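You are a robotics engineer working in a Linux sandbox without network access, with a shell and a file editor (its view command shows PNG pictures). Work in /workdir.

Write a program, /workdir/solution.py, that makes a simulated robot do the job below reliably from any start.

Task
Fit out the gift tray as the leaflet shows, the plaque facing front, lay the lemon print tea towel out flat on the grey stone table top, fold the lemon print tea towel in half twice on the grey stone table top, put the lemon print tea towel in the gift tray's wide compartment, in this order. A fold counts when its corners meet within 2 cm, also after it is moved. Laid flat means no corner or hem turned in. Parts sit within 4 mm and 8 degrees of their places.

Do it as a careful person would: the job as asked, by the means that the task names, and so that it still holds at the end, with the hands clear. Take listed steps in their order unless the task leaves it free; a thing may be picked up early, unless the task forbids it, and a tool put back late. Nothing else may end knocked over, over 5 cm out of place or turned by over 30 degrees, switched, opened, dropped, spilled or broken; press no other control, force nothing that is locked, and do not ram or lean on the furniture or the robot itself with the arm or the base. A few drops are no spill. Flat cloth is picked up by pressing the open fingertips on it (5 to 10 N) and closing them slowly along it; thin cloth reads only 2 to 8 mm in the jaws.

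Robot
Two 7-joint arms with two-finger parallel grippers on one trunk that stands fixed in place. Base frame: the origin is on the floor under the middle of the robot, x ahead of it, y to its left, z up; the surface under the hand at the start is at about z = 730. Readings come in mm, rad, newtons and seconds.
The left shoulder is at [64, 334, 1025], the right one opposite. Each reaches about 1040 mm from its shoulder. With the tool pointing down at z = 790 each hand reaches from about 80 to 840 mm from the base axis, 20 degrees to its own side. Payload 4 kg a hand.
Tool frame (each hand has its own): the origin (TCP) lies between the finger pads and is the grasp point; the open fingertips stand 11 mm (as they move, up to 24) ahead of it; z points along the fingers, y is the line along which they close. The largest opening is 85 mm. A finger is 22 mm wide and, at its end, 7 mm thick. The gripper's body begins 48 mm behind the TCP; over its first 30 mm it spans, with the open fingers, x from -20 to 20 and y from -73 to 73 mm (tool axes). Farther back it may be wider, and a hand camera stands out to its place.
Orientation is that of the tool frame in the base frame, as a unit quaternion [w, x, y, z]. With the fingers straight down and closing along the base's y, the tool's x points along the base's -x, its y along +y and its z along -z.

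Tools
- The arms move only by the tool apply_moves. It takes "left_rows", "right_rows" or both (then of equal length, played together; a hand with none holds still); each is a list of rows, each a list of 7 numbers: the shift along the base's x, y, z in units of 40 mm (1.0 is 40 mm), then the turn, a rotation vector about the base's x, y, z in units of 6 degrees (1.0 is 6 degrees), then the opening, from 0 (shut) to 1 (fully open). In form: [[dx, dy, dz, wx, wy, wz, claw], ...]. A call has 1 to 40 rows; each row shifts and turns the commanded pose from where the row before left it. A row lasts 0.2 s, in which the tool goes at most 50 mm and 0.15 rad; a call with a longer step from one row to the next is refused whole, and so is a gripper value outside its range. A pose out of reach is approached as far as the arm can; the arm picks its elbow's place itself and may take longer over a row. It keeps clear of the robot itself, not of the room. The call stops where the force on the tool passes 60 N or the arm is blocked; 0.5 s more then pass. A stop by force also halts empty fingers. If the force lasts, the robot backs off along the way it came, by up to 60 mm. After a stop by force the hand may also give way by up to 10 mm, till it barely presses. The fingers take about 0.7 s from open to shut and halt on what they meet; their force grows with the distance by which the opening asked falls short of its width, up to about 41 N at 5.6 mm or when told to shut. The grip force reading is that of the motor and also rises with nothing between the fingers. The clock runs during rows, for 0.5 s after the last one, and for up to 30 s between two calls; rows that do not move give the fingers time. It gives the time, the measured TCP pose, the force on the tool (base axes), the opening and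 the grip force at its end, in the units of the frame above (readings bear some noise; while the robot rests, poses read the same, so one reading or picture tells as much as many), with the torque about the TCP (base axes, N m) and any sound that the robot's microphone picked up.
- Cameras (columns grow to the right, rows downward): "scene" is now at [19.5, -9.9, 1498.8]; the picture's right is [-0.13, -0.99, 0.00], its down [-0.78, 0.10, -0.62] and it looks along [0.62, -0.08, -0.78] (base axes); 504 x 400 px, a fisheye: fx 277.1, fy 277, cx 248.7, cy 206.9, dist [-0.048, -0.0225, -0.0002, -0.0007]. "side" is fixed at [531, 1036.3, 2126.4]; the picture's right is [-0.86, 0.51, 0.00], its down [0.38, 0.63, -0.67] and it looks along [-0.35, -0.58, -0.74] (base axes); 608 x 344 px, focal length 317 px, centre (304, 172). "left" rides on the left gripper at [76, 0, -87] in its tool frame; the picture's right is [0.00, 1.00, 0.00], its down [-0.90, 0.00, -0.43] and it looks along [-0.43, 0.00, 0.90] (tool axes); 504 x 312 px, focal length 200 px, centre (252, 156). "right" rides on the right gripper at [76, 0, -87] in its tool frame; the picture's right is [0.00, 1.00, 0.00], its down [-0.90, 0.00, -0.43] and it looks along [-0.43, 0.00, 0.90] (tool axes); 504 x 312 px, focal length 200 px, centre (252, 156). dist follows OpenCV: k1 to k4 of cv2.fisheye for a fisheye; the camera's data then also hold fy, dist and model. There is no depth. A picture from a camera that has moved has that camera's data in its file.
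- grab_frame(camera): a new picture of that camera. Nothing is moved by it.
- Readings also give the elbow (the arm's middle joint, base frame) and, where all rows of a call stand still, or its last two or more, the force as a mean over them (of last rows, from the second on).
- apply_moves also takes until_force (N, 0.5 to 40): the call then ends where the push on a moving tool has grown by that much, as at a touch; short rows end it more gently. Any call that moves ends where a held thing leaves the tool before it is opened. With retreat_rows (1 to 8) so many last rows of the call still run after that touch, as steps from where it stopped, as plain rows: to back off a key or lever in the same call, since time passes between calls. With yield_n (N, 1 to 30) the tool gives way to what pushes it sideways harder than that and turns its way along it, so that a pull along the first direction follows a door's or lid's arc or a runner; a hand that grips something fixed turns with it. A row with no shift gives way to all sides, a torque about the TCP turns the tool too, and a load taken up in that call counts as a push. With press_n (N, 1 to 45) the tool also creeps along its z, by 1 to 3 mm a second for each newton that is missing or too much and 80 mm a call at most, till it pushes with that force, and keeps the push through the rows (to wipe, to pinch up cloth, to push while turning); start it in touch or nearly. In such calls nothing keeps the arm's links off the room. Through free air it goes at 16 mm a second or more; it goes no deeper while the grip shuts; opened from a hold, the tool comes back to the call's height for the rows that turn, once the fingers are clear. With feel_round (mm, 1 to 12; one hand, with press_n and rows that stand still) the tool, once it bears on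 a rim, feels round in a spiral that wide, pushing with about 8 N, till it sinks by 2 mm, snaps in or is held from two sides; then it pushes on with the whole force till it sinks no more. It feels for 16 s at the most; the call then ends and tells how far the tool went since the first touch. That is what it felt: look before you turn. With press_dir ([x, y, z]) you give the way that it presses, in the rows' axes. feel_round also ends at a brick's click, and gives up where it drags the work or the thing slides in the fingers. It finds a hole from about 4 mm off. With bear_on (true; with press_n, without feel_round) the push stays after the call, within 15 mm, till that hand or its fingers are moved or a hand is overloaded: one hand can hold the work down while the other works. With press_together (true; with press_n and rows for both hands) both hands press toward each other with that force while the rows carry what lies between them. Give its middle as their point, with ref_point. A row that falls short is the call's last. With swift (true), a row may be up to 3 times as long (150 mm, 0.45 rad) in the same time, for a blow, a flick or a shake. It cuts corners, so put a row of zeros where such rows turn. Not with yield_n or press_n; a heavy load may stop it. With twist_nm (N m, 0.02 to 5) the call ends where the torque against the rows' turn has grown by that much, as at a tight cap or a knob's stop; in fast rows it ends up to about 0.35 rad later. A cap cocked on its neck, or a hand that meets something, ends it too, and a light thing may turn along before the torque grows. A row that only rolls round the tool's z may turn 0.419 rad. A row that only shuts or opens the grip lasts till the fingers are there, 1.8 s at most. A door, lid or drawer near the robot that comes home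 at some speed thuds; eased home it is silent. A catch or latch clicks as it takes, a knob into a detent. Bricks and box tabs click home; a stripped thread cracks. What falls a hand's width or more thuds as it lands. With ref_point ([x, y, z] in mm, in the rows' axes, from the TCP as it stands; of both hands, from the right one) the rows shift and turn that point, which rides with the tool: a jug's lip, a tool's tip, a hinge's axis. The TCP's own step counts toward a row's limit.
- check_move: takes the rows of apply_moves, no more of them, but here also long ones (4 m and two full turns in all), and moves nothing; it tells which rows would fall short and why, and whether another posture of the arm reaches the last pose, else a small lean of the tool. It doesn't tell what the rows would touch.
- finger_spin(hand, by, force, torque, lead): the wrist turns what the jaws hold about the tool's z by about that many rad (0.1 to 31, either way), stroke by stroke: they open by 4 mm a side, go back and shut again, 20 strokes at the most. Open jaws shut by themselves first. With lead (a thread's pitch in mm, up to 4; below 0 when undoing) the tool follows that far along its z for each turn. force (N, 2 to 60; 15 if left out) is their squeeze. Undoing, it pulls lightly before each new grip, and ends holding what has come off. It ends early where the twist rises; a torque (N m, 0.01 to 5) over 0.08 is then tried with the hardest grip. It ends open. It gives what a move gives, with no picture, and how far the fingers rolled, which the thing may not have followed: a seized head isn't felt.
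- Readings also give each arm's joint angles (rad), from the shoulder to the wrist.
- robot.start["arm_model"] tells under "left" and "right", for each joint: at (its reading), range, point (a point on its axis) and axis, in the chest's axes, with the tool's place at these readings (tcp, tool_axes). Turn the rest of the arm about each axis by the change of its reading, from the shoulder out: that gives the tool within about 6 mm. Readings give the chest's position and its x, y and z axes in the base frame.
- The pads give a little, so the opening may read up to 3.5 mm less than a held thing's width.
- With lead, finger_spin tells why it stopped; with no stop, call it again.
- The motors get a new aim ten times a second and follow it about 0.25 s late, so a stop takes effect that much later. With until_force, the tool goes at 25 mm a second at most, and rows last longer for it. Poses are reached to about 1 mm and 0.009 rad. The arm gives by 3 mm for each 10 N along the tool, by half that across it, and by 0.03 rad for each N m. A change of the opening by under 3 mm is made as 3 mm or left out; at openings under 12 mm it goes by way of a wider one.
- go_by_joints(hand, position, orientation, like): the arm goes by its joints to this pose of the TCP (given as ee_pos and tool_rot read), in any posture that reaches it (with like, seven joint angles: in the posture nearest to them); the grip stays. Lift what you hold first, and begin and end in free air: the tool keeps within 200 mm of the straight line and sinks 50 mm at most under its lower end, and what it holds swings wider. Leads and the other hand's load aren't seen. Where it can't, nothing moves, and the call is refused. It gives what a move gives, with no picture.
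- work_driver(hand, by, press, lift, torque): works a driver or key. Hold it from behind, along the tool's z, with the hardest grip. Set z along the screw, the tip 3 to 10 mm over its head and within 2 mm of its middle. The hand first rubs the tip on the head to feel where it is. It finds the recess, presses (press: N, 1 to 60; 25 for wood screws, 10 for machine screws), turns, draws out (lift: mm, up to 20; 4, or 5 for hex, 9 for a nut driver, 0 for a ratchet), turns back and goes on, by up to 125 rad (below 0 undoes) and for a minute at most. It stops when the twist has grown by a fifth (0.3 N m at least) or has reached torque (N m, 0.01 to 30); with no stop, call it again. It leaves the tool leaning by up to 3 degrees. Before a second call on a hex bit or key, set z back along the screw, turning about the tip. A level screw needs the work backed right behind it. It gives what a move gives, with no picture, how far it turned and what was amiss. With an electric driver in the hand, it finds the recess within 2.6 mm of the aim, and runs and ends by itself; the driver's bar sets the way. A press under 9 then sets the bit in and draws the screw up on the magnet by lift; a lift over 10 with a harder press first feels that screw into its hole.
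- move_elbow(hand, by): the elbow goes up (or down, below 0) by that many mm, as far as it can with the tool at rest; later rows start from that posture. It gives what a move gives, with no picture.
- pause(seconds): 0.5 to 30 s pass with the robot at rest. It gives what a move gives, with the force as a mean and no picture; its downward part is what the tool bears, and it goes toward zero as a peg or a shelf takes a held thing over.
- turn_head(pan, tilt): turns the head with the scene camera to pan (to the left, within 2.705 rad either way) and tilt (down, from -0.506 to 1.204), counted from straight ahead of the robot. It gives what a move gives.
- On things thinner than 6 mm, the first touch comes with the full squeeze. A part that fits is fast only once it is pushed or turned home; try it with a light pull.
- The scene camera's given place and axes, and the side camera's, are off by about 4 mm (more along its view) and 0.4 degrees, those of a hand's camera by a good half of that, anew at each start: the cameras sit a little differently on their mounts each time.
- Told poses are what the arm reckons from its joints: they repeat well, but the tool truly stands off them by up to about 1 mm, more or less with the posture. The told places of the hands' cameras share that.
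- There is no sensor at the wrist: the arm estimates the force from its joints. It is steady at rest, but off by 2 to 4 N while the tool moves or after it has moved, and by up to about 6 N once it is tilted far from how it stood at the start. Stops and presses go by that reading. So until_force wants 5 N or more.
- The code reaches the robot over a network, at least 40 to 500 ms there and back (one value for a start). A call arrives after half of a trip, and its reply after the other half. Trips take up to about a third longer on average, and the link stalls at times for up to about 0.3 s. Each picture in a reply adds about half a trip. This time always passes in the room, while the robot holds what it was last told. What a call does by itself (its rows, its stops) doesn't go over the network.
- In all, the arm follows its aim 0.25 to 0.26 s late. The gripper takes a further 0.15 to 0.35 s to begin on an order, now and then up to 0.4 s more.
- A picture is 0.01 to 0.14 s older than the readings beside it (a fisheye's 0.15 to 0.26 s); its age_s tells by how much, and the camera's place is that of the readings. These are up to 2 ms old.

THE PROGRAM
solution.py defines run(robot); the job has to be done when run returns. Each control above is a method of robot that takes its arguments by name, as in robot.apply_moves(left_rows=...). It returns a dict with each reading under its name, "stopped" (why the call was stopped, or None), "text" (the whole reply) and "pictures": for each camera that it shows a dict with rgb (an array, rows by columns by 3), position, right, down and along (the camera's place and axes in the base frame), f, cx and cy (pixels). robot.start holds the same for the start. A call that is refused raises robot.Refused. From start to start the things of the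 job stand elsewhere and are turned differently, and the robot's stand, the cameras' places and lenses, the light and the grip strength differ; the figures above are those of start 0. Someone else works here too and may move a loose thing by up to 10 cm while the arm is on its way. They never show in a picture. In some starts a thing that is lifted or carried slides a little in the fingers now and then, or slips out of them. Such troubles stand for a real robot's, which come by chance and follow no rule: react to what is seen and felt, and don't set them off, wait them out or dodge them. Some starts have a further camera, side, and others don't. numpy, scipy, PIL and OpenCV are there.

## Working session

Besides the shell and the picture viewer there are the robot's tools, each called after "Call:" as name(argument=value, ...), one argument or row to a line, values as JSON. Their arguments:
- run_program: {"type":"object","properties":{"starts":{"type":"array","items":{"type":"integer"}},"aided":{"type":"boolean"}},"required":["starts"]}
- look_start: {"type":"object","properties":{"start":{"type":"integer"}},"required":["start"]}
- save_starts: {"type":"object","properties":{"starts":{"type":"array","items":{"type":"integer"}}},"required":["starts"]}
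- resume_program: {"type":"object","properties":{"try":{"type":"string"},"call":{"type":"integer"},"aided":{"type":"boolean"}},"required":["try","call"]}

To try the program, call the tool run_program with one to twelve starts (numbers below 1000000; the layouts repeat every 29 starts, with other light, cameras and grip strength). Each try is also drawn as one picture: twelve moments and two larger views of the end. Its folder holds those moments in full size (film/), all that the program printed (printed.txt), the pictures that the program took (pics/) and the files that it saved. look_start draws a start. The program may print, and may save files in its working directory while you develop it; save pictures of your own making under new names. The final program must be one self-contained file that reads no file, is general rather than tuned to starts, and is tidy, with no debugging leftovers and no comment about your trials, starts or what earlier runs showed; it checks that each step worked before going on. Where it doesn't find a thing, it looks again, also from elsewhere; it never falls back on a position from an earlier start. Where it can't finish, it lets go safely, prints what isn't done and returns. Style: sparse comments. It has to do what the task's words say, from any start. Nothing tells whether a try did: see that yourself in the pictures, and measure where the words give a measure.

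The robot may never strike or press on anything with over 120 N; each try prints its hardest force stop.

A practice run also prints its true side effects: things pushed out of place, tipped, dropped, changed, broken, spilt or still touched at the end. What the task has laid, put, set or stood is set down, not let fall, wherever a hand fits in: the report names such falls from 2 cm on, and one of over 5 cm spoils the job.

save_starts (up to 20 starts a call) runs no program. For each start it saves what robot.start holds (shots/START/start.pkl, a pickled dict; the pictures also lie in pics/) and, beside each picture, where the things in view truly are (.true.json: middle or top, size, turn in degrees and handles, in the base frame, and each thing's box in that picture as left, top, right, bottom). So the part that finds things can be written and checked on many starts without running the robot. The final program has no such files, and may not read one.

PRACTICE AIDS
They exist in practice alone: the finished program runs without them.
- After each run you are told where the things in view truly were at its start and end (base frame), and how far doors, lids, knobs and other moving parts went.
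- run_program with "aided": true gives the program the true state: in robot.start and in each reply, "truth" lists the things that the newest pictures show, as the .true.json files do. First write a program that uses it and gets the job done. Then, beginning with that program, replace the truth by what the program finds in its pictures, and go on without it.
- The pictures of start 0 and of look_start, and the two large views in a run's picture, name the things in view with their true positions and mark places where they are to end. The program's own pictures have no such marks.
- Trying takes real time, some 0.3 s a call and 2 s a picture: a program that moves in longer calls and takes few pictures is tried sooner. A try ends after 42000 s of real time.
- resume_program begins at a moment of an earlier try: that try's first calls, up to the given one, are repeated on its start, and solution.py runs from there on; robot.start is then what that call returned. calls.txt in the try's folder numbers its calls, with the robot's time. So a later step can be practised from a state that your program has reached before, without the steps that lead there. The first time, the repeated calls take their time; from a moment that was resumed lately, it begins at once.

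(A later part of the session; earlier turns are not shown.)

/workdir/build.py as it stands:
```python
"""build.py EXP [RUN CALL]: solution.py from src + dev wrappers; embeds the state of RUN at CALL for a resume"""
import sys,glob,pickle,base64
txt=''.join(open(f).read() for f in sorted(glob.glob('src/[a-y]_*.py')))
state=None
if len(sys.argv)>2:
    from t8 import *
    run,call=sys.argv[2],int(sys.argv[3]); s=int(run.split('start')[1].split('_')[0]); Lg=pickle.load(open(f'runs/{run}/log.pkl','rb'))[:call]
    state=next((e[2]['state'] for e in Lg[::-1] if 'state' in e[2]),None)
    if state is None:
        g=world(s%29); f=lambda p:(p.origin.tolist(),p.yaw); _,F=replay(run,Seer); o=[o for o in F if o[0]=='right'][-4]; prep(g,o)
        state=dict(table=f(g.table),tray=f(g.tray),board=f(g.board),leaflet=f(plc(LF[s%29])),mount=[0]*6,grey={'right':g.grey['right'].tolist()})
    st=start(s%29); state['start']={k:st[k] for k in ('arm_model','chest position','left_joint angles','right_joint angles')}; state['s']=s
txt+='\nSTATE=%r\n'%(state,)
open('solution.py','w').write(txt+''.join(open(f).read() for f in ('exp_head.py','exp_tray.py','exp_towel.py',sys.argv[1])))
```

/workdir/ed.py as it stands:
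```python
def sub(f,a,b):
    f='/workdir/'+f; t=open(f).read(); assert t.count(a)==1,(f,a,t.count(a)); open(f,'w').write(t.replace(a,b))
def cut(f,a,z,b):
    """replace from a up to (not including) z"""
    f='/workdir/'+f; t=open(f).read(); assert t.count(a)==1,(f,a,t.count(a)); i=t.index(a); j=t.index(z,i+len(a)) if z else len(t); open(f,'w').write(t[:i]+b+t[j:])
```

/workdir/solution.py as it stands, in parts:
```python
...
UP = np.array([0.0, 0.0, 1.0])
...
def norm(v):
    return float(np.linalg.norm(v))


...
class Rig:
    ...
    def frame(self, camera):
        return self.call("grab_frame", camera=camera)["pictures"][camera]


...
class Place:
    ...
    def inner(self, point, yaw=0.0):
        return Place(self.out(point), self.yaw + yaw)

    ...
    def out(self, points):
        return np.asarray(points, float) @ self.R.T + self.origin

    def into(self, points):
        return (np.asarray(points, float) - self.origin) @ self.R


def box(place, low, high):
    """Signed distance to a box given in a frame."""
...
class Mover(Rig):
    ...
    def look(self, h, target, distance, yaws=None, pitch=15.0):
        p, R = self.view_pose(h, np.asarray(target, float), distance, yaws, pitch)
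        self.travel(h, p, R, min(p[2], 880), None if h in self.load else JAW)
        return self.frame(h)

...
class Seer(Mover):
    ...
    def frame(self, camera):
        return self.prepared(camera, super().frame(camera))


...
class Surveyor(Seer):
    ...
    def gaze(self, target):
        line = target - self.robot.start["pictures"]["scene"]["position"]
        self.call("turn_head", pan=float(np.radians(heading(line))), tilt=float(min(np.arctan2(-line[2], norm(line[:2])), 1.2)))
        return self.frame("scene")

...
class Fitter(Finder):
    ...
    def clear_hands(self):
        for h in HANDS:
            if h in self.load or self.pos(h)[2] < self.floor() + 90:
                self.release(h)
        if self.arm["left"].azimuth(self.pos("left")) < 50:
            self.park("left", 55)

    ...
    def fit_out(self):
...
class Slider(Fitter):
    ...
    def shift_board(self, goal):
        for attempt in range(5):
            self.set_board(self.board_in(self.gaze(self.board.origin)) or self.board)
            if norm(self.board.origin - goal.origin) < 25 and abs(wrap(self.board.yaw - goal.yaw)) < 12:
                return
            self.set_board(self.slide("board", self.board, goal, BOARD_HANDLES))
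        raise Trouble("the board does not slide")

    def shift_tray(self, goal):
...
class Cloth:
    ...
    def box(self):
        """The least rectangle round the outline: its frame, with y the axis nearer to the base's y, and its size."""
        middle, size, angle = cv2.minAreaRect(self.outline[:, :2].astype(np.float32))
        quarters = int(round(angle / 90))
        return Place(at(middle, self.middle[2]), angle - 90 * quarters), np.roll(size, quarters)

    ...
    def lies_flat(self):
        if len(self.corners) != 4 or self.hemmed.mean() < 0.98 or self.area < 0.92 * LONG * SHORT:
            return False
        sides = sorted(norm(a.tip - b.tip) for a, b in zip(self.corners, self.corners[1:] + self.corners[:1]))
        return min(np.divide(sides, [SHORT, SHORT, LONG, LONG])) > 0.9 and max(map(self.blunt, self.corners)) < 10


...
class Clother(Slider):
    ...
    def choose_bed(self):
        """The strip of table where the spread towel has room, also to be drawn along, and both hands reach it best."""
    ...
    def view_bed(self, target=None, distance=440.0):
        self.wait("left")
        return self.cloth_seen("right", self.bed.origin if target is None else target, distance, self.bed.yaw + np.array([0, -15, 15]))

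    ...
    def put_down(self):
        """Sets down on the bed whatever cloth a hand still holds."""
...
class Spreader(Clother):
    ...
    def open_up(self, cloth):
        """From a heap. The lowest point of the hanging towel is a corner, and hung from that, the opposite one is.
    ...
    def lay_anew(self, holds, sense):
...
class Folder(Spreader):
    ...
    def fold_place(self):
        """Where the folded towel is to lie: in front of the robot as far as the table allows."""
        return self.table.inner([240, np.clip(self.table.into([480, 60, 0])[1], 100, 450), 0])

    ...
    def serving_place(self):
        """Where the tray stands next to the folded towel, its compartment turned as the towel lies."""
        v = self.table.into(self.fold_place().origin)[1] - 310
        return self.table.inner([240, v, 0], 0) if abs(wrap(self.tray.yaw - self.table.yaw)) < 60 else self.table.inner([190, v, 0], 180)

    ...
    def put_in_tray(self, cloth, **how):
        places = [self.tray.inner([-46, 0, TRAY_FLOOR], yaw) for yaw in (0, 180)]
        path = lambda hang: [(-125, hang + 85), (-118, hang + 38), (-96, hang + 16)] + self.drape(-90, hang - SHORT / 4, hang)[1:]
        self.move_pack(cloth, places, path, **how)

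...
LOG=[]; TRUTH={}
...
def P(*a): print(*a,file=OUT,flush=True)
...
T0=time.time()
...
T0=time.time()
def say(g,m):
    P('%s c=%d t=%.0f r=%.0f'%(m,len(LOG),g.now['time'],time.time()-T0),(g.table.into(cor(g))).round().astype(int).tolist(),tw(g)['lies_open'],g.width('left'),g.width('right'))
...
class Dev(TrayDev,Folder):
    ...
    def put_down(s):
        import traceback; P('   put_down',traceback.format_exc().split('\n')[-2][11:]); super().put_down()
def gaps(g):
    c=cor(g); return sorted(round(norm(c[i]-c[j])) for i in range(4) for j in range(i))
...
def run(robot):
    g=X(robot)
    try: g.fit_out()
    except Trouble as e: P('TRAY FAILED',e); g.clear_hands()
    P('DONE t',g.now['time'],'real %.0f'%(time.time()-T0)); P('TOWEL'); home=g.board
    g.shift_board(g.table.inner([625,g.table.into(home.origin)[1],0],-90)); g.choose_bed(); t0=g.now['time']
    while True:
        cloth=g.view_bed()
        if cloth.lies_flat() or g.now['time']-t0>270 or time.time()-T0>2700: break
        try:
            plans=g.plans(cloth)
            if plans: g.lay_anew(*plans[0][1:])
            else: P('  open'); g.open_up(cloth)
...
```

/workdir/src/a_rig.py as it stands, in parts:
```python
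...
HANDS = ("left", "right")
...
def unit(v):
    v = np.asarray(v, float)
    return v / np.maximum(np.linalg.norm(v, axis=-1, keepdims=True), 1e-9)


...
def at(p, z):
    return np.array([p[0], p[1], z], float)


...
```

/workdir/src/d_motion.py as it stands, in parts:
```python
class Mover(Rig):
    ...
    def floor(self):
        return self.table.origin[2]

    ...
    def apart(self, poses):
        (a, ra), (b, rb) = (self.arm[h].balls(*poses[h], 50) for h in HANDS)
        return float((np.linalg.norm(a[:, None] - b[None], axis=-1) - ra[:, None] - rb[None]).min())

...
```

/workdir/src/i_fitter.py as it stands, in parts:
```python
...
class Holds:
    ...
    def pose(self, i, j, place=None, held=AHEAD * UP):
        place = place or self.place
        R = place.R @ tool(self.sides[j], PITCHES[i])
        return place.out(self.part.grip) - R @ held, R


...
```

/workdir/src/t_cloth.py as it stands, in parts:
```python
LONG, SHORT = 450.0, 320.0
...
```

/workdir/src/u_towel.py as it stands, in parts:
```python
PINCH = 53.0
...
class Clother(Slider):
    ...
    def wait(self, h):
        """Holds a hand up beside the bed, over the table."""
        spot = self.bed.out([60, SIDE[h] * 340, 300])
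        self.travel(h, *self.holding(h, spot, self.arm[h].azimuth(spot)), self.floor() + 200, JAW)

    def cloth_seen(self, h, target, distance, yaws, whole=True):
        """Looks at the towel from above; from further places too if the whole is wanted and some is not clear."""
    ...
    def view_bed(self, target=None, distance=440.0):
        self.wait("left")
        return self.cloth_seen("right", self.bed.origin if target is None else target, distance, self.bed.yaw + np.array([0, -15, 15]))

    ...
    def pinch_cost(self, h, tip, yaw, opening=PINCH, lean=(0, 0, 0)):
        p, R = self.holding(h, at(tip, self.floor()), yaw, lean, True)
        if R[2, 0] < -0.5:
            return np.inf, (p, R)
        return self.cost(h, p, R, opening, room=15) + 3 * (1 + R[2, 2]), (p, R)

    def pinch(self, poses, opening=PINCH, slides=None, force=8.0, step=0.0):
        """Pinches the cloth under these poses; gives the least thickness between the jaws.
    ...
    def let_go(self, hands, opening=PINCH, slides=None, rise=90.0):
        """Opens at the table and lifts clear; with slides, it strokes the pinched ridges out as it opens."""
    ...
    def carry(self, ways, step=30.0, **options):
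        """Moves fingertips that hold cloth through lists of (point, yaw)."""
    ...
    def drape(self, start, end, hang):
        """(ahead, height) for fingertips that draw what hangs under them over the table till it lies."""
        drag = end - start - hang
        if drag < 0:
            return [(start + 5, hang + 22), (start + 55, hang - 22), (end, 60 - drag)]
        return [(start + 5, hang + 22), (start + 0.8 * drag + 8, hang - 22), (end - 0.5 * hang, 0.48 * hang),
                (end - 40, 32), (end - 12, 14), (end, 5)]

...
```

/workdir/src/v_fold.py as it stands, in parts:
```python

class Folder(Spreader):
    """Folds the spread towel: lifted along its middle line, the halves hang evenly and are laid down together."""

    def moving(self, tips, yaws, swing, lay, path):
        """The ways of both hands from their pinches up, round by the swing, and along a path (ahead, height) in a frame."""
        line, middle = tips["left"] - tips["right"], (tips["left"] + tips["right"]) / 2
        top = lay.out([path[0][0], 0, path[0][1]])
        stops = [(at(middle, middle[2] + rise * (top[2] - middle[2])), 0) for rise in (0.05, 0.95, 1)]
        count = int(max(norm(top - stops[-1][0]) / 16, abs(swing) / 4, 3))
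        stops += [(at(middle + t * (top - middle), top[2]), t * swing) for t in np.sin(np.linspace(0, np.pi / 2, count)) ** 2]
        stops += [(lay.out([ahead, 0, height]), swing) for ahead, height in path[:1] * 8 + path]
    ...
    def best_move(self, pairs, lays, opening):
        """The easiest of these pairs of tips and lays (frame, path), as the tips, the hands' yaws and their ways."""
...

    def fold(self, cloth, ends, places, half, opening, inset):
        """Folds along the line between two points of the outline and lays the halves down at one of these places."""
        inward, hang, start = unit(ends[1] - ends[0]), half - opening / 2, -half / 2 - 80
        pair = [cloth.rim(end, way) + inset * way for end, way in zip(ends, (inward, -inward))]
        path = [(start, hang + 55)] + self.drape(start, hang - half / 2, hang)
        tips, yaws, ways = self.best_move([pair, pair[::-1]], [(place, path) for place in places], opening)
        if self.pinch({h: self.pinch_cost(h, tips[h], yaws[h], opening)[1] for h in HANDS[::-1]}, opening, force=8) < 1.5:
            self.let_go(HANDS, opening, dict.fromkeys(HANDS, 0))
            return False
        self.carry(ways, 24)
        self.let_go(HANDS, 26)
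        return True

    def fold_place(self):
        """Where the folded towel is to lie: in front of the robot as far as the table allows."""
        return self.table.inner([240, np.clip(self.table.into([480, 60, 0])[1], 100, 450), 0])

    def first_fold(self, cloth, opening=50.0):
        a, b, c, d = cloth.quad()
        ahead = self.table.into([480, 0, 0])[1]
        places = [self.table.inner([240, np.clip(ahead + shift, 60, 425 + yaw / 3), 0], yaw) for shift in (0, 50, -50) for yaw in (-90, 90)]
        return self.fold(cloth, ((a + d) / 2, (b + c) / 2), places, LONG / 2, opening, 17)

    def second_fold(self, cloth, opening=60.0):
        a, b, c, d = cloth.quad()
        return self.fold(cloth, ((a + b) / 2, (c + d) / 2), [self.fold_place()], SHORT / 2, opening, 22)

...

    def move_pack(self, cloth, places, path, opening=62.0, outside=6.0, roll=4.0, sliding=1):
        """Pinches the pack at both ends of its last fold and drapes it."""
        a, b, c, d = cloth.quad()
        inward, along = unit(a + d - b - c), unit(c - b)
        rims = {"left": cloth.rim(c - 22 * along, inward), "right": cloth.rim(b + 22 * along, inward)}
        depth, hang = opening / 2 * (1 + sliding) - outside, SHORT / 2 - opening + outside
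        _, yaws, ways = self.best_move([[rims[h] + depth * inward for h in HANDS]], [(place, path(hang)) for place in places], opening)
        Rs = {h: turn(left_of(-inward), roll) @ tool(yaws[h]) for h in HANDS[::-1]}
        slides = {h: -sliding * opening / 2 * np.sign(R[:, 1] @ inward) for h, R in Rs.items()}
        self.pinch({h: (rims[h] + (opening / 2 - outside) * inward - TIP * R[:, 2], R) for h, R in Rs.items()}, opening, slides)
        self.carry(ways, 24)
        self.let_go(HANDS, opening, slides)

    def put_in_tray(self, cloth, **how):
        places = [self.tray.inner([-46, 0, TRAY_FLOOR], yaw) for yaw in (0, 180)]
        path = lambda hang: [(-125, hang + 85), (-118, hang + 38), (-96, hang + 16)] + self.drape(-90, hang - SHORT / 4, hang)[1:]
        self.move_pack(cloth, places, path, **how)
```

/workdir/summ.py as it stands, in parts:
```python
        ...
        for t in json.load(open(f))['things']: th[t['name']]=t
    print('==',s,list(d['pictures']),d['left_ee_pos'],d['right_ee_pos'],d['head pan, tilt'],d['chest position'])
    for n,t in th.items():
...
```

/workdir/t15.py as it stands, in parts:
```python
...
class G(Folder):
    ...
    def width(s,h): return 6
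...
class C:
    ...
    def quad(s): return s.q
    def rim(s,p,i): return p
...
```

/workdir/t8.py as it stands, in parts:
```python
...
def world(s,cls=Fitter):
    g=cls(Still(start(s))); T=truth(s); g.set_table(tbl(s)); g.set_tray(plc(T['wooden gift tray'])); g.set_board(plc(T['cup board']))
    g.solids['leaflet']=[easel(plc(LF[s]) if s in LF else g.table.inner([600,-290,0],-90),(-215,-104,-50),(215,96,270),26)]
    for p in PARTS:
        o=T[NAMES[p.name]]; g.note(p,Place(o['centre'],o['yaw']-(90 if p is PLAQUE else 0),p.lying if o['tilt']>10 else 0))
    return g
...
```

```bash
cd /workdir && python - <<'E'
import pickle
L=pickle.load(open('runs/022_start59/log.pkl','rb'))
for i in (487,488,493):
    r=L[i][2]
    for h in ('left','right'): print(i+1,h,r[h+'_ee_pos'],r[h+'_tool_rot'],r[h+'_elbow'])
print(L[488][2]['text'][:300])
st=[e[2]['state'] for e in L if 'state' in e[2]][-1]; print(st['table'],st['bed'])
E
cat t15.py; cat t8.py
```

```text
488 left [342.1, -94.2, 844.2] [-0.002, 1.0, 0.023, -0.003] [224.7, 120.0, 1350.1]
488 right [608.7, -83.4, 839.3] [-0.003, 1.0, 0.02, -0.001] [346.0, -178.9, 1292.8]
489 left [341.7, -94.4, 888.2] [-0.002, 1.0, 0.023, -0.003] [214.0, 137.1, 1365.0]
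489 right [608.9, -83.1, 839.1] [-0.003, 1.0, 0.02, -0.002] [347.0, -178.0, 1293.3]
494 left [343.1, -91.2, 890.4] [-0.002, 1.0, 0.023, -0.003] [213.1, 139.1, 1367.1]
494 right [608.9, -83.2, 839.2] [-0.003, 1.0, 0.02, -0.002] [347.0, -178.6, 1293.0]
time: 947.2
left_ee_pos: [341.7, -94.4, 888.2]
left_tool_rot: [-0.002, 1.0, 0.023, -0.003]
left_contact_force: [-0.1, -1.1, 1.0]
left_moment: [0.01, -0.01, -0.1]
left_gripper_width: 25.5
left_grasp_force: 0.1
left_joint angles: [0.922, 0.628, -0.098, 1.51, 0.065, 1.012, -1.08]
left_elbow: [214.0, 13
([236.30015622033798, -89.66745494966833, 730.0], 2.7332742562526278) ([472.9147195173494, 91.8223476172103, 730.0], 2.7332742562526278)
from t8 import *
import sys
lean=lambda R:np.degrees(np.arccos(-.99999*R[2,2]))
class G(Folder):
    def park(s,*a): pass
    def travel(s,h,p,R,*a): s.log.append('%s%.0f'%(h[0],lean(R)))
    def touch(s,*a): return False
    def grip(s,*a,**k): pass
    def move(s,*a,**k): pass
    def width(s,h): return 6
    def release(s,h): pass
    def pinch(s,poses,*a,**k): return 6
    def carry(s,ways,*a):
        po=s.posed(ways); s.log.append('c%.1f/%.0f'%(s.way_cost(ways),max(lean(R) for h in po for p,R in po[h])))
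    def let_go(s,*a): pass
    def find_tray(s): pass
    def course_cost(s,n,stops,goal):
        stops[-1].info=(min(s.room(st.out(grid_of((-150,0,150),(-138,0,138),(3,))),('room','leaflet')).min() for st in stops),min(s.fold_place().into(st.out(grid_of((-150,150),(-138,138),(3,))))[:,1].max()*-1-112 for st in stops)); return super().course_cost(n,stops,goal)
    def slide(s,n,*a):
        e=super().slide(n,*a)
        if n=='tray' and min(e.info)<20: s.log.append('(%d,%d)'%e.info)
        return e
class C:
    def __init__(s,pl,a,b): s.q=pl.out(np.array([[-a,-b,0],[a,-b,0],[a,b,0],[-a,b,0]])/2)
    def quad(s): return s.q
    def rim(s,p,i): return p
for s in range(29):
    g=world(s,G); g.log=[]
    try:
        for p in PARTS: g.note(p,g.seat(p))
        home=g.board; goal=g.table.inner([625,g.table.into(home.origin)[1],0],-90); [g.set_board(g.slide('board',g.board,goal,BOARD_HANDLES,straight)) for k in range(3) if norm(g.board.origin-goal.origin)>1]; g.choose_bed()
        if len(sys.argv)>1: g.first_fold(C(g.bed,SHORT,LONG)); g.second_fold(C(g.fold_place(),SHORT,LONG/2))
        home=g.tray; g.log.append('T'); g.shift_tray(g.serving_place()); g.put_in_tray(C(g.fold_place(),SHORT/2,LONG/2)); g.shift_tray(home)
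    except Trouble as e: g.log.append(str(e))
    print(s,*g.log,end=' | ')
from lib import *
import time
LF=pickle.load(open('leaflets.pkl','rb'))
def world(s,cls=Fitter):
    g=cls(Still(start(s))); T=truth(s); g.set_table(tbl(s)); g.set_tray(plc(T['wooden gift tray'])); g.set_board(plc(T['cup board']))
    g.solids['leaflet']=[easel(plc(LF[s]) if s in LF else g.table.inner([600,-290,0],-90),(-215,-104,-50),(215,96,270),26)]
    for p in PARTS:
        o=T[NAMES[p.name]]; g.note(p,Place(o['centre'],o['yaw']-(90 if p is PLAQUE else 0),p.lying if o['tilt']>10 else 0))
    return g
if __name__=='__main__':
  for s in range(29):
    g=world(s); txt=[]; t0=time.time()
    for p in PARTS:
        t=''
        for k in range(4):
            try: c,f=g.plan(p)
            except Trouble: t+='NONE'; break
            t+='%s%.1f@%d%s%s>'%('L' if c.hand=='left' else '',c.cost,PITCHES[c.pitch],'W' if c.across==60 else '','ly' if c.target.place.tilt>1 else ''); g.note(p,c.target.place)
            if f: break
        g.note(p,g.seat(p)); txt.append(t[:-1] if t.count('>')>1 or c.cost>1 or 'NONE' in t else '.')
    print(s,' '.join(txt))
```

```bash
cd /workdir && cat ed.py && python - <<'E'
from t8 import *
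L=pickle.load(open('runs/022_start59/log.pkl','rb')); g=world(1)
for i in (487,488):
    g.now.update(L[i][2]); print(g.apart({h:g.pose(h) for h in HANDS}))
p,R=g.pose('left'); print(g.apart({'left':(at(p,930),R),'right':g.pose('right')}))
E
sed -n 1,203p src/g_scene.py
```

```text
def sub(f,a,b):
    f='/workdir/'+f; t=open(f).read(); assert t.count(a)==1,(f,a,t.count(a)); open(f,'w').write(t.replace(a,b))
def cut(f,a,z,b):
    """replace from a up to (not including) z"""
    f='/workdir/'+f; t=open(f).read(); assert t.count(a)==1,(f,a,t.count(a)); i=t.index(a); j=t.index(z,i+len(a)) if z else len(t); open(f,'w').write(t[:i]+b+t[j:])
47.760523212246596
18.798465958861016
1.8798688598372735


LEVEL = 730.0
TABLE_DEEP, TABLE_HALF = 800.0, 600.0
TABLE_EDGES = np.vstack([edge([0, -560, 0], [0, 560, 0], [-1, 0, 0], 29), edge([30, TABLE_HALF, 0], [700, TABLE_HALF, 0], [0, 1, 0], 16)])
LEAFLET_EDGES = np.vstack([edge([-195, -96, 3], [195, -96, 3], [0, -135, -262], 10),
                           edge([-210, -85, 24], [-210, 20, 228], [-1, 0, 0], 8), edge([210, -85, 24], [210, 20, 228], [1, 0, 0], 6)])
BOARD_HALF, BOARD_TOP = np.array([85.0, 140.0]), 8.0
BOARD_EDGES = rectangle(6 * UP, BOARD_HALF, (22, 14))
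TRAY_FLOOR, INSERT_TOP, TRAY_TOP = 6.0, 18.0, 36.0
RINGS = {"blue": (100, -98), "yellow": (100, -40), "green": (100, 18), "orange": (100, 76)}
RING_RADIUS = 23.2
SLOT, GROOVES = (100, 116), (54, 0)
TRAY_EDGES = np.vstack([np.r_[at(ring, INSERT_TOP) + RING_RADIUS * direction(a), -direction(a)]
                        for ring in RINGS.values() for a in range(0, 360, 10)])
HUES = {"blue": (238, 42, 0.18), "green": (115, 42, 0.18), "yellow": (53, 13, 0.4), "orange": (29, 12, 0.66),
        "wood": (27, 14, 0.25)}


def likeness(colour, name, saturation=None):
    """From 0 to 1: how much each pixel has the named colour."""
    if name == "brown":
        r, g, b = np.moveaxis(np.log(cv2.GaussianBlur(colour, (0, 0), 0.8) + 0.03), -1, 0)
        return ramp(r - g, 0.09, 0.21) * ramp(r - 2 * g + b - 0.06 * np.maximum(r, -1), -0.04, 0.04) * ramp(g - b, -0.04, 0.04)
    hue, width, least = HUES[name]
    least = saturation or least
    hsv = cv2.cvtColor(colour, cv2.COLOR_RGB2HSV)
    return ramp(-abs(wrap(hsv[..., 0] - hue)), -1.2 * width, -0.8 * width) * ramp(hsv[..., 1], least - 0.1, least + 0.1)


def stone(colour):
    light, yellow, red = tints(colour)
    return ramp(-np.hypot(yellow, 3 * red), -0.45, -0.08) * ramp(light, 0.35, 0.8)


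def remounted(pic, mount):
    """The picture with its camera shifted (mm) and turned (degrees) in its own axes."""
    axes = np.array([pic["right"], pic["down"], pic["along"]])
    right, down, along = Rotation.from_rotvec(np.radians(mount[3:])).as_matrix() @ axes
    return dict(pic, position=pic["position"] + mount[:3] @ axes, right=right, down=down, along=along)


class Surveyor(Seer):
    """Finds the table and what stands on it."""

    def __init__(self, robot):
        super().__init__(robot)
        self.table = Place([250, -250, LEVEL], 0)
        self.tray = self.board = None
        self.mount = np.zeros(6)

    def frame(self, camera):
        pic = super().frame(camera)
        return remounted(pic, self.mount) if camera == "right" else pic

    def gaze(self, target):
        line = target - self.robot.start["pictures"]["scene"]["position"]
        self.call("turn_head", pan=float(np.radians(heading(line))), tilt=float(min(np.arctan2(-line[2], norm(line[:2])), 1.2)))
        return self.frame("scene")

    def table_in(self, pics):
        views, base = [(pic, stone(pic["colour"])) for pic in pics], Place(LEVEL * UP, 0)
        guesses = grid_of(np.arange(100, 450, 25), np.arange(-750, 400, 25), np.arange(-21, 22, 3))
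        guess = best_of(contrast(views, base, TABLE_EDGES[::2], 35), guesses)
        guess, _ = climb(contrast(views, base, TABLE_EDGES, 16), guess, (12, 12, 1.5), 2)
        place, _, fits = snapped(views, Place(at(guess, LEVEL), guess[2]), TABLE_EDGES, (24, 14))
        return place if min(fits.any(0)[:29].sum(), fits.any(0)[29:].sum()) > 5 else None

    def set_table(self, place):
        """The table stands in a corner of the room; in front of it, the side wall has a door."""
        self.table = place
        self.solids["room"] = [box(place, (-2000, -1500, -800), (2000, -TABLE_HALF, 2000)),
                               box(place, (-2000, -1500, -800), (-80, 160 - TABLE_HALF, 2000)),
                               box(place, (TABLE_DEEP - 40, -1500, -800), (2000, 2000, 2000))]

    def leaflet_in(self, pics):
        views = [(pic, np.log(np.clip(ndimage.grey_closing(pic["colour"][..., 0], 5), 0.7, 2))) for pic in pics]
        guesses = grid_of(np.arange(420, 721, 20), np.arange(-440, 441, 20), np.arange(-130, -49, 8))
        guess = best_of(contrast(views, self.table, LEAFLET_EDGES, 18), guesses)
        guess, _ = climb(contrast(views, self.table, LEAFLET_EDGES, 14), guess, (8, 8, 3), 1)
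        guess, score = climb(contrast(views, self.table, LEAFLET_EDGES, 7), guess, (6, 6, 2), 2)
        return Place(self.table.out(at(guess, 0)), self.table.yaw + guess[2]), score

    def tray_in(self, pic):
        """Looks for the row of coloured rings; a ring with its part in it counts half."""
        middle = on_level(pic, [pic["cx"], 0.75 * pic["cy"]], self.floor())
        sheet = Sheet(Place(middle, 0), (-330, -330), (330, 330), 3)
        colour, seen = sheet.draw([pic], INSERT_TOP)
        radius = 3 * np.hypot(*np.mgrid[-11:12, -11:12])
        ring, around = abs(radius - 19.5) < 3.5, abs(radius - 29) < 3.5
        maps = [cv2.filter2D(likeness(colour, name, 0.35) * seen, -1, ring / ring.sum() - around / around.sum()) for name in RINGS]
        maps = [np.minimum(m, 0.6) * cv2.filter2D(stone(colour) * seen, -1, around / around.sum()) for m in maps]
        best = (-np.inf,)
        for yaw in range(0, 360, 2):
            shifts = Place([0, 0, 0], yaw).out([at(ring, 0) for ring in RINGS.values()]) / sheet.step
            total = sum(np.roll(m, -np.round(shift[:2]).astype(int), (0, 1)) for m, shift in zip(maps, shifts))
            best = max(best, (total.max(), total.argmax(), yaw))
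        return self.tray_near(pic, Place(sheet.point(np.unravel_index(best[1], seen.shape)), best[2]))

    def tray_near(self, pic, place):
        return snapped([(pic, pic["colour"].min(-1))], place, TRAY_EDGES, (7, 5, 4))

    def board_in(self, pic):
        sheet = Sheet(self.table, (5, 15 - TABLE_HALF), (TABLE_DEEP - 10, TABLE_HALF - 20), 3)
        colour, seen = sheet.draw([pic], BOARD_TOP)
        seen &= self.room(sheet.points + UP, ("tray", "leaflet")) > 60
        for saturation in (0.25, 0.15):
            for blob in blobs(closed(opened((likeness(colour, "wood", saturation) > 0.5) & seen, 2), 4), 2000)[:1]:
                views, middle = [(pic, likeness(pic["colour"], "wood", saturation))], Place(sheet.points[blob].mean(0), self.table.yaw)
                guesses = grid_of(np.arange(-42, 43, 7), np.arange(-42, 43, 7), np.arange(-180, 0, 4))
                guess = best_of(contrast(views, middle, BOARD_EDGES[::2], 9), guesses)
                place, _, fits = snapped(views, Place(middle.out(at(guess, 0)), middle.yaw + guess[2]), BOARD_EDGES, (14, 8))
                if fits.mean() > 0.4:
                    return place
        return None

    def set_tray(self, place):
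        self.tray = place
        blocks = [((-150, -138), (150, 138), TRAY_FLOOR), ((58, -138), (150, 138), INSERT_TOP),
                  ((-150, -138), (-142, 138), TRAY_TOP), ((142, -138), (150, 138), TRAY_TOP),
                  ((-150, -138), (150, -130), TRAY_TOP), ((-150, 130), (150, 138), TRAY_TOP)]
        self.solids["tray"] = [box(place, (*low, -50), (*high, top)) for low, high, top in blocks]

    def follow_tray(self, pic):
        """Tells whether the tray shows about where it was."""
        place, _, fits = self.tray_near(pic, self.tray)
        if fits.mean() > 0.3:
            self.set_tray(place)
        return fits.mean() > 0.3

    def set_board(self, place):
        self.board = place
        blocks = [(-BOARD_HALF, BOARD_HALF, BOARD_TOP), ((46, -112), (74, -84), 20), ((46, 84), (74, 112), 20),
                  ((-66, 108), (10, 136), 20)]
        self.solids["board"] = [box(place, (*low, -50), (*high, top)) for low, high, top in blocks]

    def overview(self, v, u=220, yaw=0, h="right"):
        yaws = self.table.yaw + yaw + np.array([0, -15, 15, -30, 30, -45, 45, -60, 60])
        return self.look(h, self.table.out([u, v, 0]), 400, yaws, 12)

    def find_tray(self):
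        first = -380 if self.tray is None else max(self.table.into(self.tray.origin)[1], -380)
        for v, u in ((first, 190), (-300, 300), (0, 220), (380, 220)):
            pic = self.overview(v, u)
            place, _, fits = self.tray_in(pic)
            if fits.mean() > (0.6 if self.tray is None else 0.3):
                self.set_tray(place)
                return pic
        raise Trouble("the tray is not to be seen")

    def find_board(self):
        for v, u, yaw in ((385, 190, 85), (300, 280, 60), (0, 220, 0), (-380, 220, 0)):
            pic = self.overview(v, u, yaw)
            place = self.board_in(pic) or self.board
            if place:
                self.set_board(place)
                return pic
        raise Trouble("the board with the parts is not to be seen")

    def survey(self):
        """Gives a picture of the board."""
        self.park("left", 55)
        scenes = []
        for pan in (-20, 0, -45):
            scenes.append(self.gaze(at(560 * direction(pan), LEVEL)))
            table = self.table_in(scenes)
            if table:
                break
        else:
            raise Trouble("the table is not to be seen")
        self.set_table(table)
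        pics = [self.find_tray()]
        scenes.append(self.gaze(table.out([400, -150, 0])))
        pics.append(self.find_board())
        scenes.append(self.frame("scene"))
        self.set_table(snapped([(pic, stone(pic["colour"])) for pic in pics], table, TABLE_EDGES, (30, 12, 8))[0])
        self.leaflet = self.leaflet_in(scenes)[0]
        self.solids["leaflet"] = [easel(self.leaflet, (-215, -104, -50), (215, 96, 270), 26)]
        self.calibrate(pics[0])
        pic = remounted(pics[1], self.mount)
        self.set_board(self.board_in(pic) or self.board)
        return pic

    def calibrate(self, overview):
        """Learns how the right camera sits on its mount by looking at the rings with the hand turned several ways."""
        p, pics = self.tray.out([45, 0, 125]), [overview]
        yaws = sorted(self.tray.yaw + np.arange(0, 360, 90), key=lambda yaw: wrap(yaw - self.arm["right"].azimuth(p)))
        for yaw in yaws:
            if self.cost("right", p, tool(yaw), JAW) < 2.5:
                self.travel("right", p, tool(yaw))
                pics.append(self.frame("right"))
        marks, rings = [], TRAY_EDGES[:, :3] + RING_RADIUS * TRAY_EDGES[:, 3:]
        for pic in pics:
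            _, points, fits = self.tray_in(pic)
            marks.append((pic, project(pic, points[fits]), rings[fits[0]]))

        def misses(x):
            tray = self.tray.inner(at(x[6:8], 0), x[8])
            spots = [on_level(remounted(pic, x[:6]), uv, self.floor() + INSERT_TOP) - tray.out(ring) for pic, uv, ring in marks]
            return np.r_[np.linalg.norm(np.vstack(spots), axis=1) - RING_RADIUS - x[9], x[:3] / 3, x[3:6] * 3, x[9] * 3]
        x = least_squares(misses, np.zeros(10), loss="soft_l1").x
        self.mount = x[:6]
        self.set_tray(self.tray.inner(at(x[6:8], 0), x[8]))
```

```bash
cd /workdir && python - <<'E'
from ed import *
f='src/v_fold.py'
cut(f,"    def fold(self, cloth","    def fold_place",'''    def pinch_both(self, tips, yaws, tries, least, outward=(0, 0, 0)):
        """Pinches with both hands, and anew with one that holds too few layers; tries are (opening, step)."""
        hands, slides = HANDS[::-1], {}
        for opening, step in tries:
            poses = {h: self.pinch_cost(h, tips[h] + np.multiply(outward, opening / 2), yaws[h], opening)[1] for h in hands}
            slides.update({h: opening / 2 * np.sign(R[:, 1] @ outward) for h, (_, R) in poses.items()})
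            self.pinch(poses, opening, slides, step=step)
            hands = [h for h in hands if self.width(h) < least]
            if not hands:
                return True
            self.let_go(hands, opening, slides, 28)
        for h in set(HANDS) - set(hands):
            self.let_go([h], PINCH, slides)
        return False

    def fold(self, cloth, ends, places, half, inset, openings, least):
        """Folds along the line between two points of the outline and lays the halves down at one of these places."""
        inward, hang, start = unit(ends[1] - ends[0]), half - PINCH / 2, -half / 2 - 80
        pair = [cloth.rim(end, way) + inset * way for end, way in zip(ends, (inward, -inward))]
        path = [(start, hang + 55)] + self.drape(start, hang - half / 2, hang)
        tips, yaws, ways = self.best_move([pair, pair[::-1]], [(place, path) for place in places], openings[0])
        if not self.pinch_both(tips, yaws, [(opening, 0) for opening in openings], least):
            return False
        self.carry(ways, 24)
        self.let_go(HANDS, 26)
        return True

''')
sub(f,"def first_fold(self, cloth, opening=50.0):","def first_fold(self, cloth):")
sub(f,"places, LONG / 2, opening, 17)","places, LONG / 2, 17, (50, 58, 66), 1.5)")
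sub(f,"def second_fold(self, cloth, opening=60.0):","def second_fold(self, cloth, openings=(74, 46, 85, 60)):")
sub(f,"SHORT / 2, opening, 22)","SHORT / 2, 22, openings, TWO_LAYERS)")
cut(f,"    def move_pack(","    def put_in_tray",'''    def move_pack(self, cloth, places, path, depth=60.0, tries=((66, 4.5), (55, 0), (70, 4.5))):
        """Pinches the pack at both ends of its last fold and drapes it."""
        a, b, c, d = cloth.quad()
        inward, along = unit(a + d - b - c), unit(c - b)
        pair = [cloth.rim(end, inward) + depth * inward for end in (c - 22 * along, b + 22 * along)]
        tips, yaws, ways = self.best_move([pair], [(place, path(SHORT / 2 - min(depth, PINCH))) for place in places], PINCH)
        if not self.pinch_both(tips, yaws, tries, TWO_LAYERS, -inward):
            return False
        slides = {h: -min(depth, PINCH) / 2 * np.sign(self.aim[h][1][:, 1] @ inward) for h in HANDS}
        self.carry(ways, 24)
        self.let_go(HANDS, min(depth, PINCH), slides)
        return True

''')
sub(f,"        self.move_pack(cloth, places, path, **how)","        return self.move_pack(cloth, places, path, **how)")
sub(f,"\n\nclass Folder","\n\nTWO_LAYERS = 3.6\n\n\nclass Folder")
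sub('src/u_towel.py','''        self.wait("left")
        return self.cloth_seen(''','''        p, R = self.aim["left"]
        if self.apart({"left": (at(p, max(p[2], self.floor() + 200)), R), "right": self.aim["right"]}) < 25:
            self.wait("right")
        self.wait("left")
        return self.cloth_seen(''')
E
python t15.py 1
```

```text
0 r10 c0.2/16 c0.3/0 T r0 c2.0/0 r0 | 1 l10 c0.2/26 c0.0/0 T r0 (9,40) c2.0/0 r0 (9,40) | 2 r0 c0.4/18 c0.3/0 T r0 (1,40) c2.0/0 r0 (1,40) | 3 l10 c0.2/20 c0.0/0 T r0 (19,40) c2.0/0 r0 (19,40) | 4 l30 c0.3/18 c0.0/0 T r20 (15,40) c2.0/0 r20 (15,40) | 5 r10 c0.3/18 c0.3/0 T r0 c2.0/0 r0 | 6 l0 c0.4/16 c0.3/0 T r10 c2.0/0 r10 | 7 r10 c0.3/20 c0.3/0 T r0 c2.1/4 r0 | 8 l10 l10 c0.5/20 c0.0/0 T r0 c2.0/0 r0 | 9 l0 c0.3/16 c0.3/0 T r0 (13,40) c2.0/0 r0 (13,40) | 10 l0 c0.3/16 c0.3/0 T r0 c2.0/0 r0 | 11 r0 c0.4/22 c0.3/0 T r20 c2.3/4 r20 | 12 l20 c0.2/20 c0.0/0 T r20 c2.0/0 r20 | 13 l10 l0 c0.3/18 c0.0/0 T r10 c2.0/0 r10 | 14 l10 c0.5/18 c0.3/0 T r10 c2.0/0 r10 | 15 r10 c0.4/22 c0.3/0 T r0 c2.0/0 r0 | 16 l10 c0.4/18 c0.3/0 T r0 c2.0/0 r0 | 17 r10 c0.3/18 c0.3/0 T r10 (19,40) c2.0/0 r10 (19,40) | 18 l0 c0.2/20 c0.0/0 T r0 c2.0/0 r0 | 19 l20 c0.2/18 c0.0/0 T r0 c2.0/0 r0 | 20 r10 c0.3/18 c0.3/0 T r10 c2.0/0 r10 | 21 l10 l10 c0.3/20 c0.3/0 T r0 c2.0/2 r0 | 22 r10 c0.4/20 c0.3/0 T r10 c2.0/0 r10 | 23 l0 c0.3/22 c0.0/0 T r0 (17,40) c2.0/0 r0 (17,40) | 24 l20 c0.2/18 c0.0/0 T r10 c2.0/0 r10 | 25 l20 c0.3/18 c0.3/0 T r10 c2.0/0 r10 | 26 r0 c0.2/18 c0.3/0 T r20 c2.0/0 r20 | 27 l0 c0.4/20 c0.3/0 T r0 (19,40) c2.0/0 r0 (19,40) | 28 l10 l10 c0.3/20 c0.3/0 T l20 c2.0/0 l20 | 
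```

```bash
cd /workdir && cat > x5.py <<'E'
class X(Dev):
    snap=False
    def carry(s,ways,*a,**k):
        if not s.snap: return super().carry(ways,*a,**k)
        w=next(iter(ways.values())); n=max(i for i in range(1,len(w)) if norm(w[i][0]-w[i-1][0])<.01)
        s.gaze(np.mean([x[n][0] for x in ways.values()],0)-100*UP)
        super().carry({h:x[:n-2] for h,x in ways.items()},*a,**k); s.frame('scene'); say(s,'HANG')
        r=super().carry({h:x[n:] for h,x in ways.items()},*a,**k); s.frame('scene'); s.frame('right'); say(s,'LAID'); return r
    def pinch(s,poses,*a,**k):
        r=super().pinch(poses,*a,**k)
        if s.snap>1:
            for h in poses: s.frame(h)
            P('   SNAP',a[0],k,len(LOG))
        return r
@guarded
def run(robot):
    g=X(robot); v=int(abs(robot.start['left_ee_pos'][0])*10+abs(robot.start['right_ee_pos'][1])*10)
    try: g.fit_out()
    except Trouble as e: P('TRAY FAILED',e); g.clear_hands()
    P('DONE t',g.now['time'],'real %.0f'%(time.time()-T0)); P('TOWEL'); home=g.board
    g.shift_board(g.table.inner([625,g.table.into(home.origin)[1],0],-90)); g.choose_bed(); t0=g.now['time']
    while True:
        cloth=g.view_bed()
        if cloth.lies_flat() or time.time()-T0>3400: break
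        try:
            plans=g.plans(cloth)
            if plans: g.lay_anew(*plans[0][1:])
            elif time.time()-T0>2900: break
            else: P('  open'); g.open_up(cloth)
        except Trouble: g.put_down()
    P('SPREAD',cloth.lies_flat(),round(g.now['time']-t0))
    tray=g.tray
    if cloth.area<0.85*LONG*SHORT:
        g.shift_tray(g.serving_place()); g.shift_tray(tray); return
    g.snap=1
    g.first_fold(cloth); cloth=g.view_bed(g.fold_place().origin,380); P('FOLD1',cloth.box()[1].round(),gaps(g))
    g.snap=2
    g.second_fold(cloth,[(74,46,85,60),(46,74,85,60)][v%2]); cloth=g.view_bed(g.fold_place().origin,300); P('FOLD2',cloth.box()[1].round(),gaps(g))
    A,G,B=dict(tries=((66,4.5),(66,4.5),(55,0))),dict(tries=((55,0),(55,0),(66,4.5))),dict(depth=32.,tries=((38,4.5),(27,0)))
    order=[(A,G),(G,A),(B,A)][v//2%3]; path=lambda hang:[(-160,hang+55)]+g.drape(-160,hang-80,hang)
    if time.time()-T0<4000:
        try: r=g.move_pack(cloth,[g.fold_place()],path,**order[0])
        except Trouble: g.put_down(); r=None
        cloth=g.view_bed(g.fold_place().origin,300); P('RELAY',r,cloth.box()[1].round(),gaps(g))
    else: order=order[::-1]
    g.shift_tray(g.serving_place()); cloth=g.view_bed(g.fold_place().origin,300)
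    r=g.put_in_tray(cloth,**order[1]); g.wait('left')
    g.look('right',g.tray.out([-46,0,0]),300); say(g,'END'); P('TRAY',r,gaps(g))
    g.shift_tray(tray); g.shift_board(home); say(g,'HOME')
E
python build.py x5.py && python -c "import ast;ast.parse(open('solution.py').read())"
```

```text
(no output)
```

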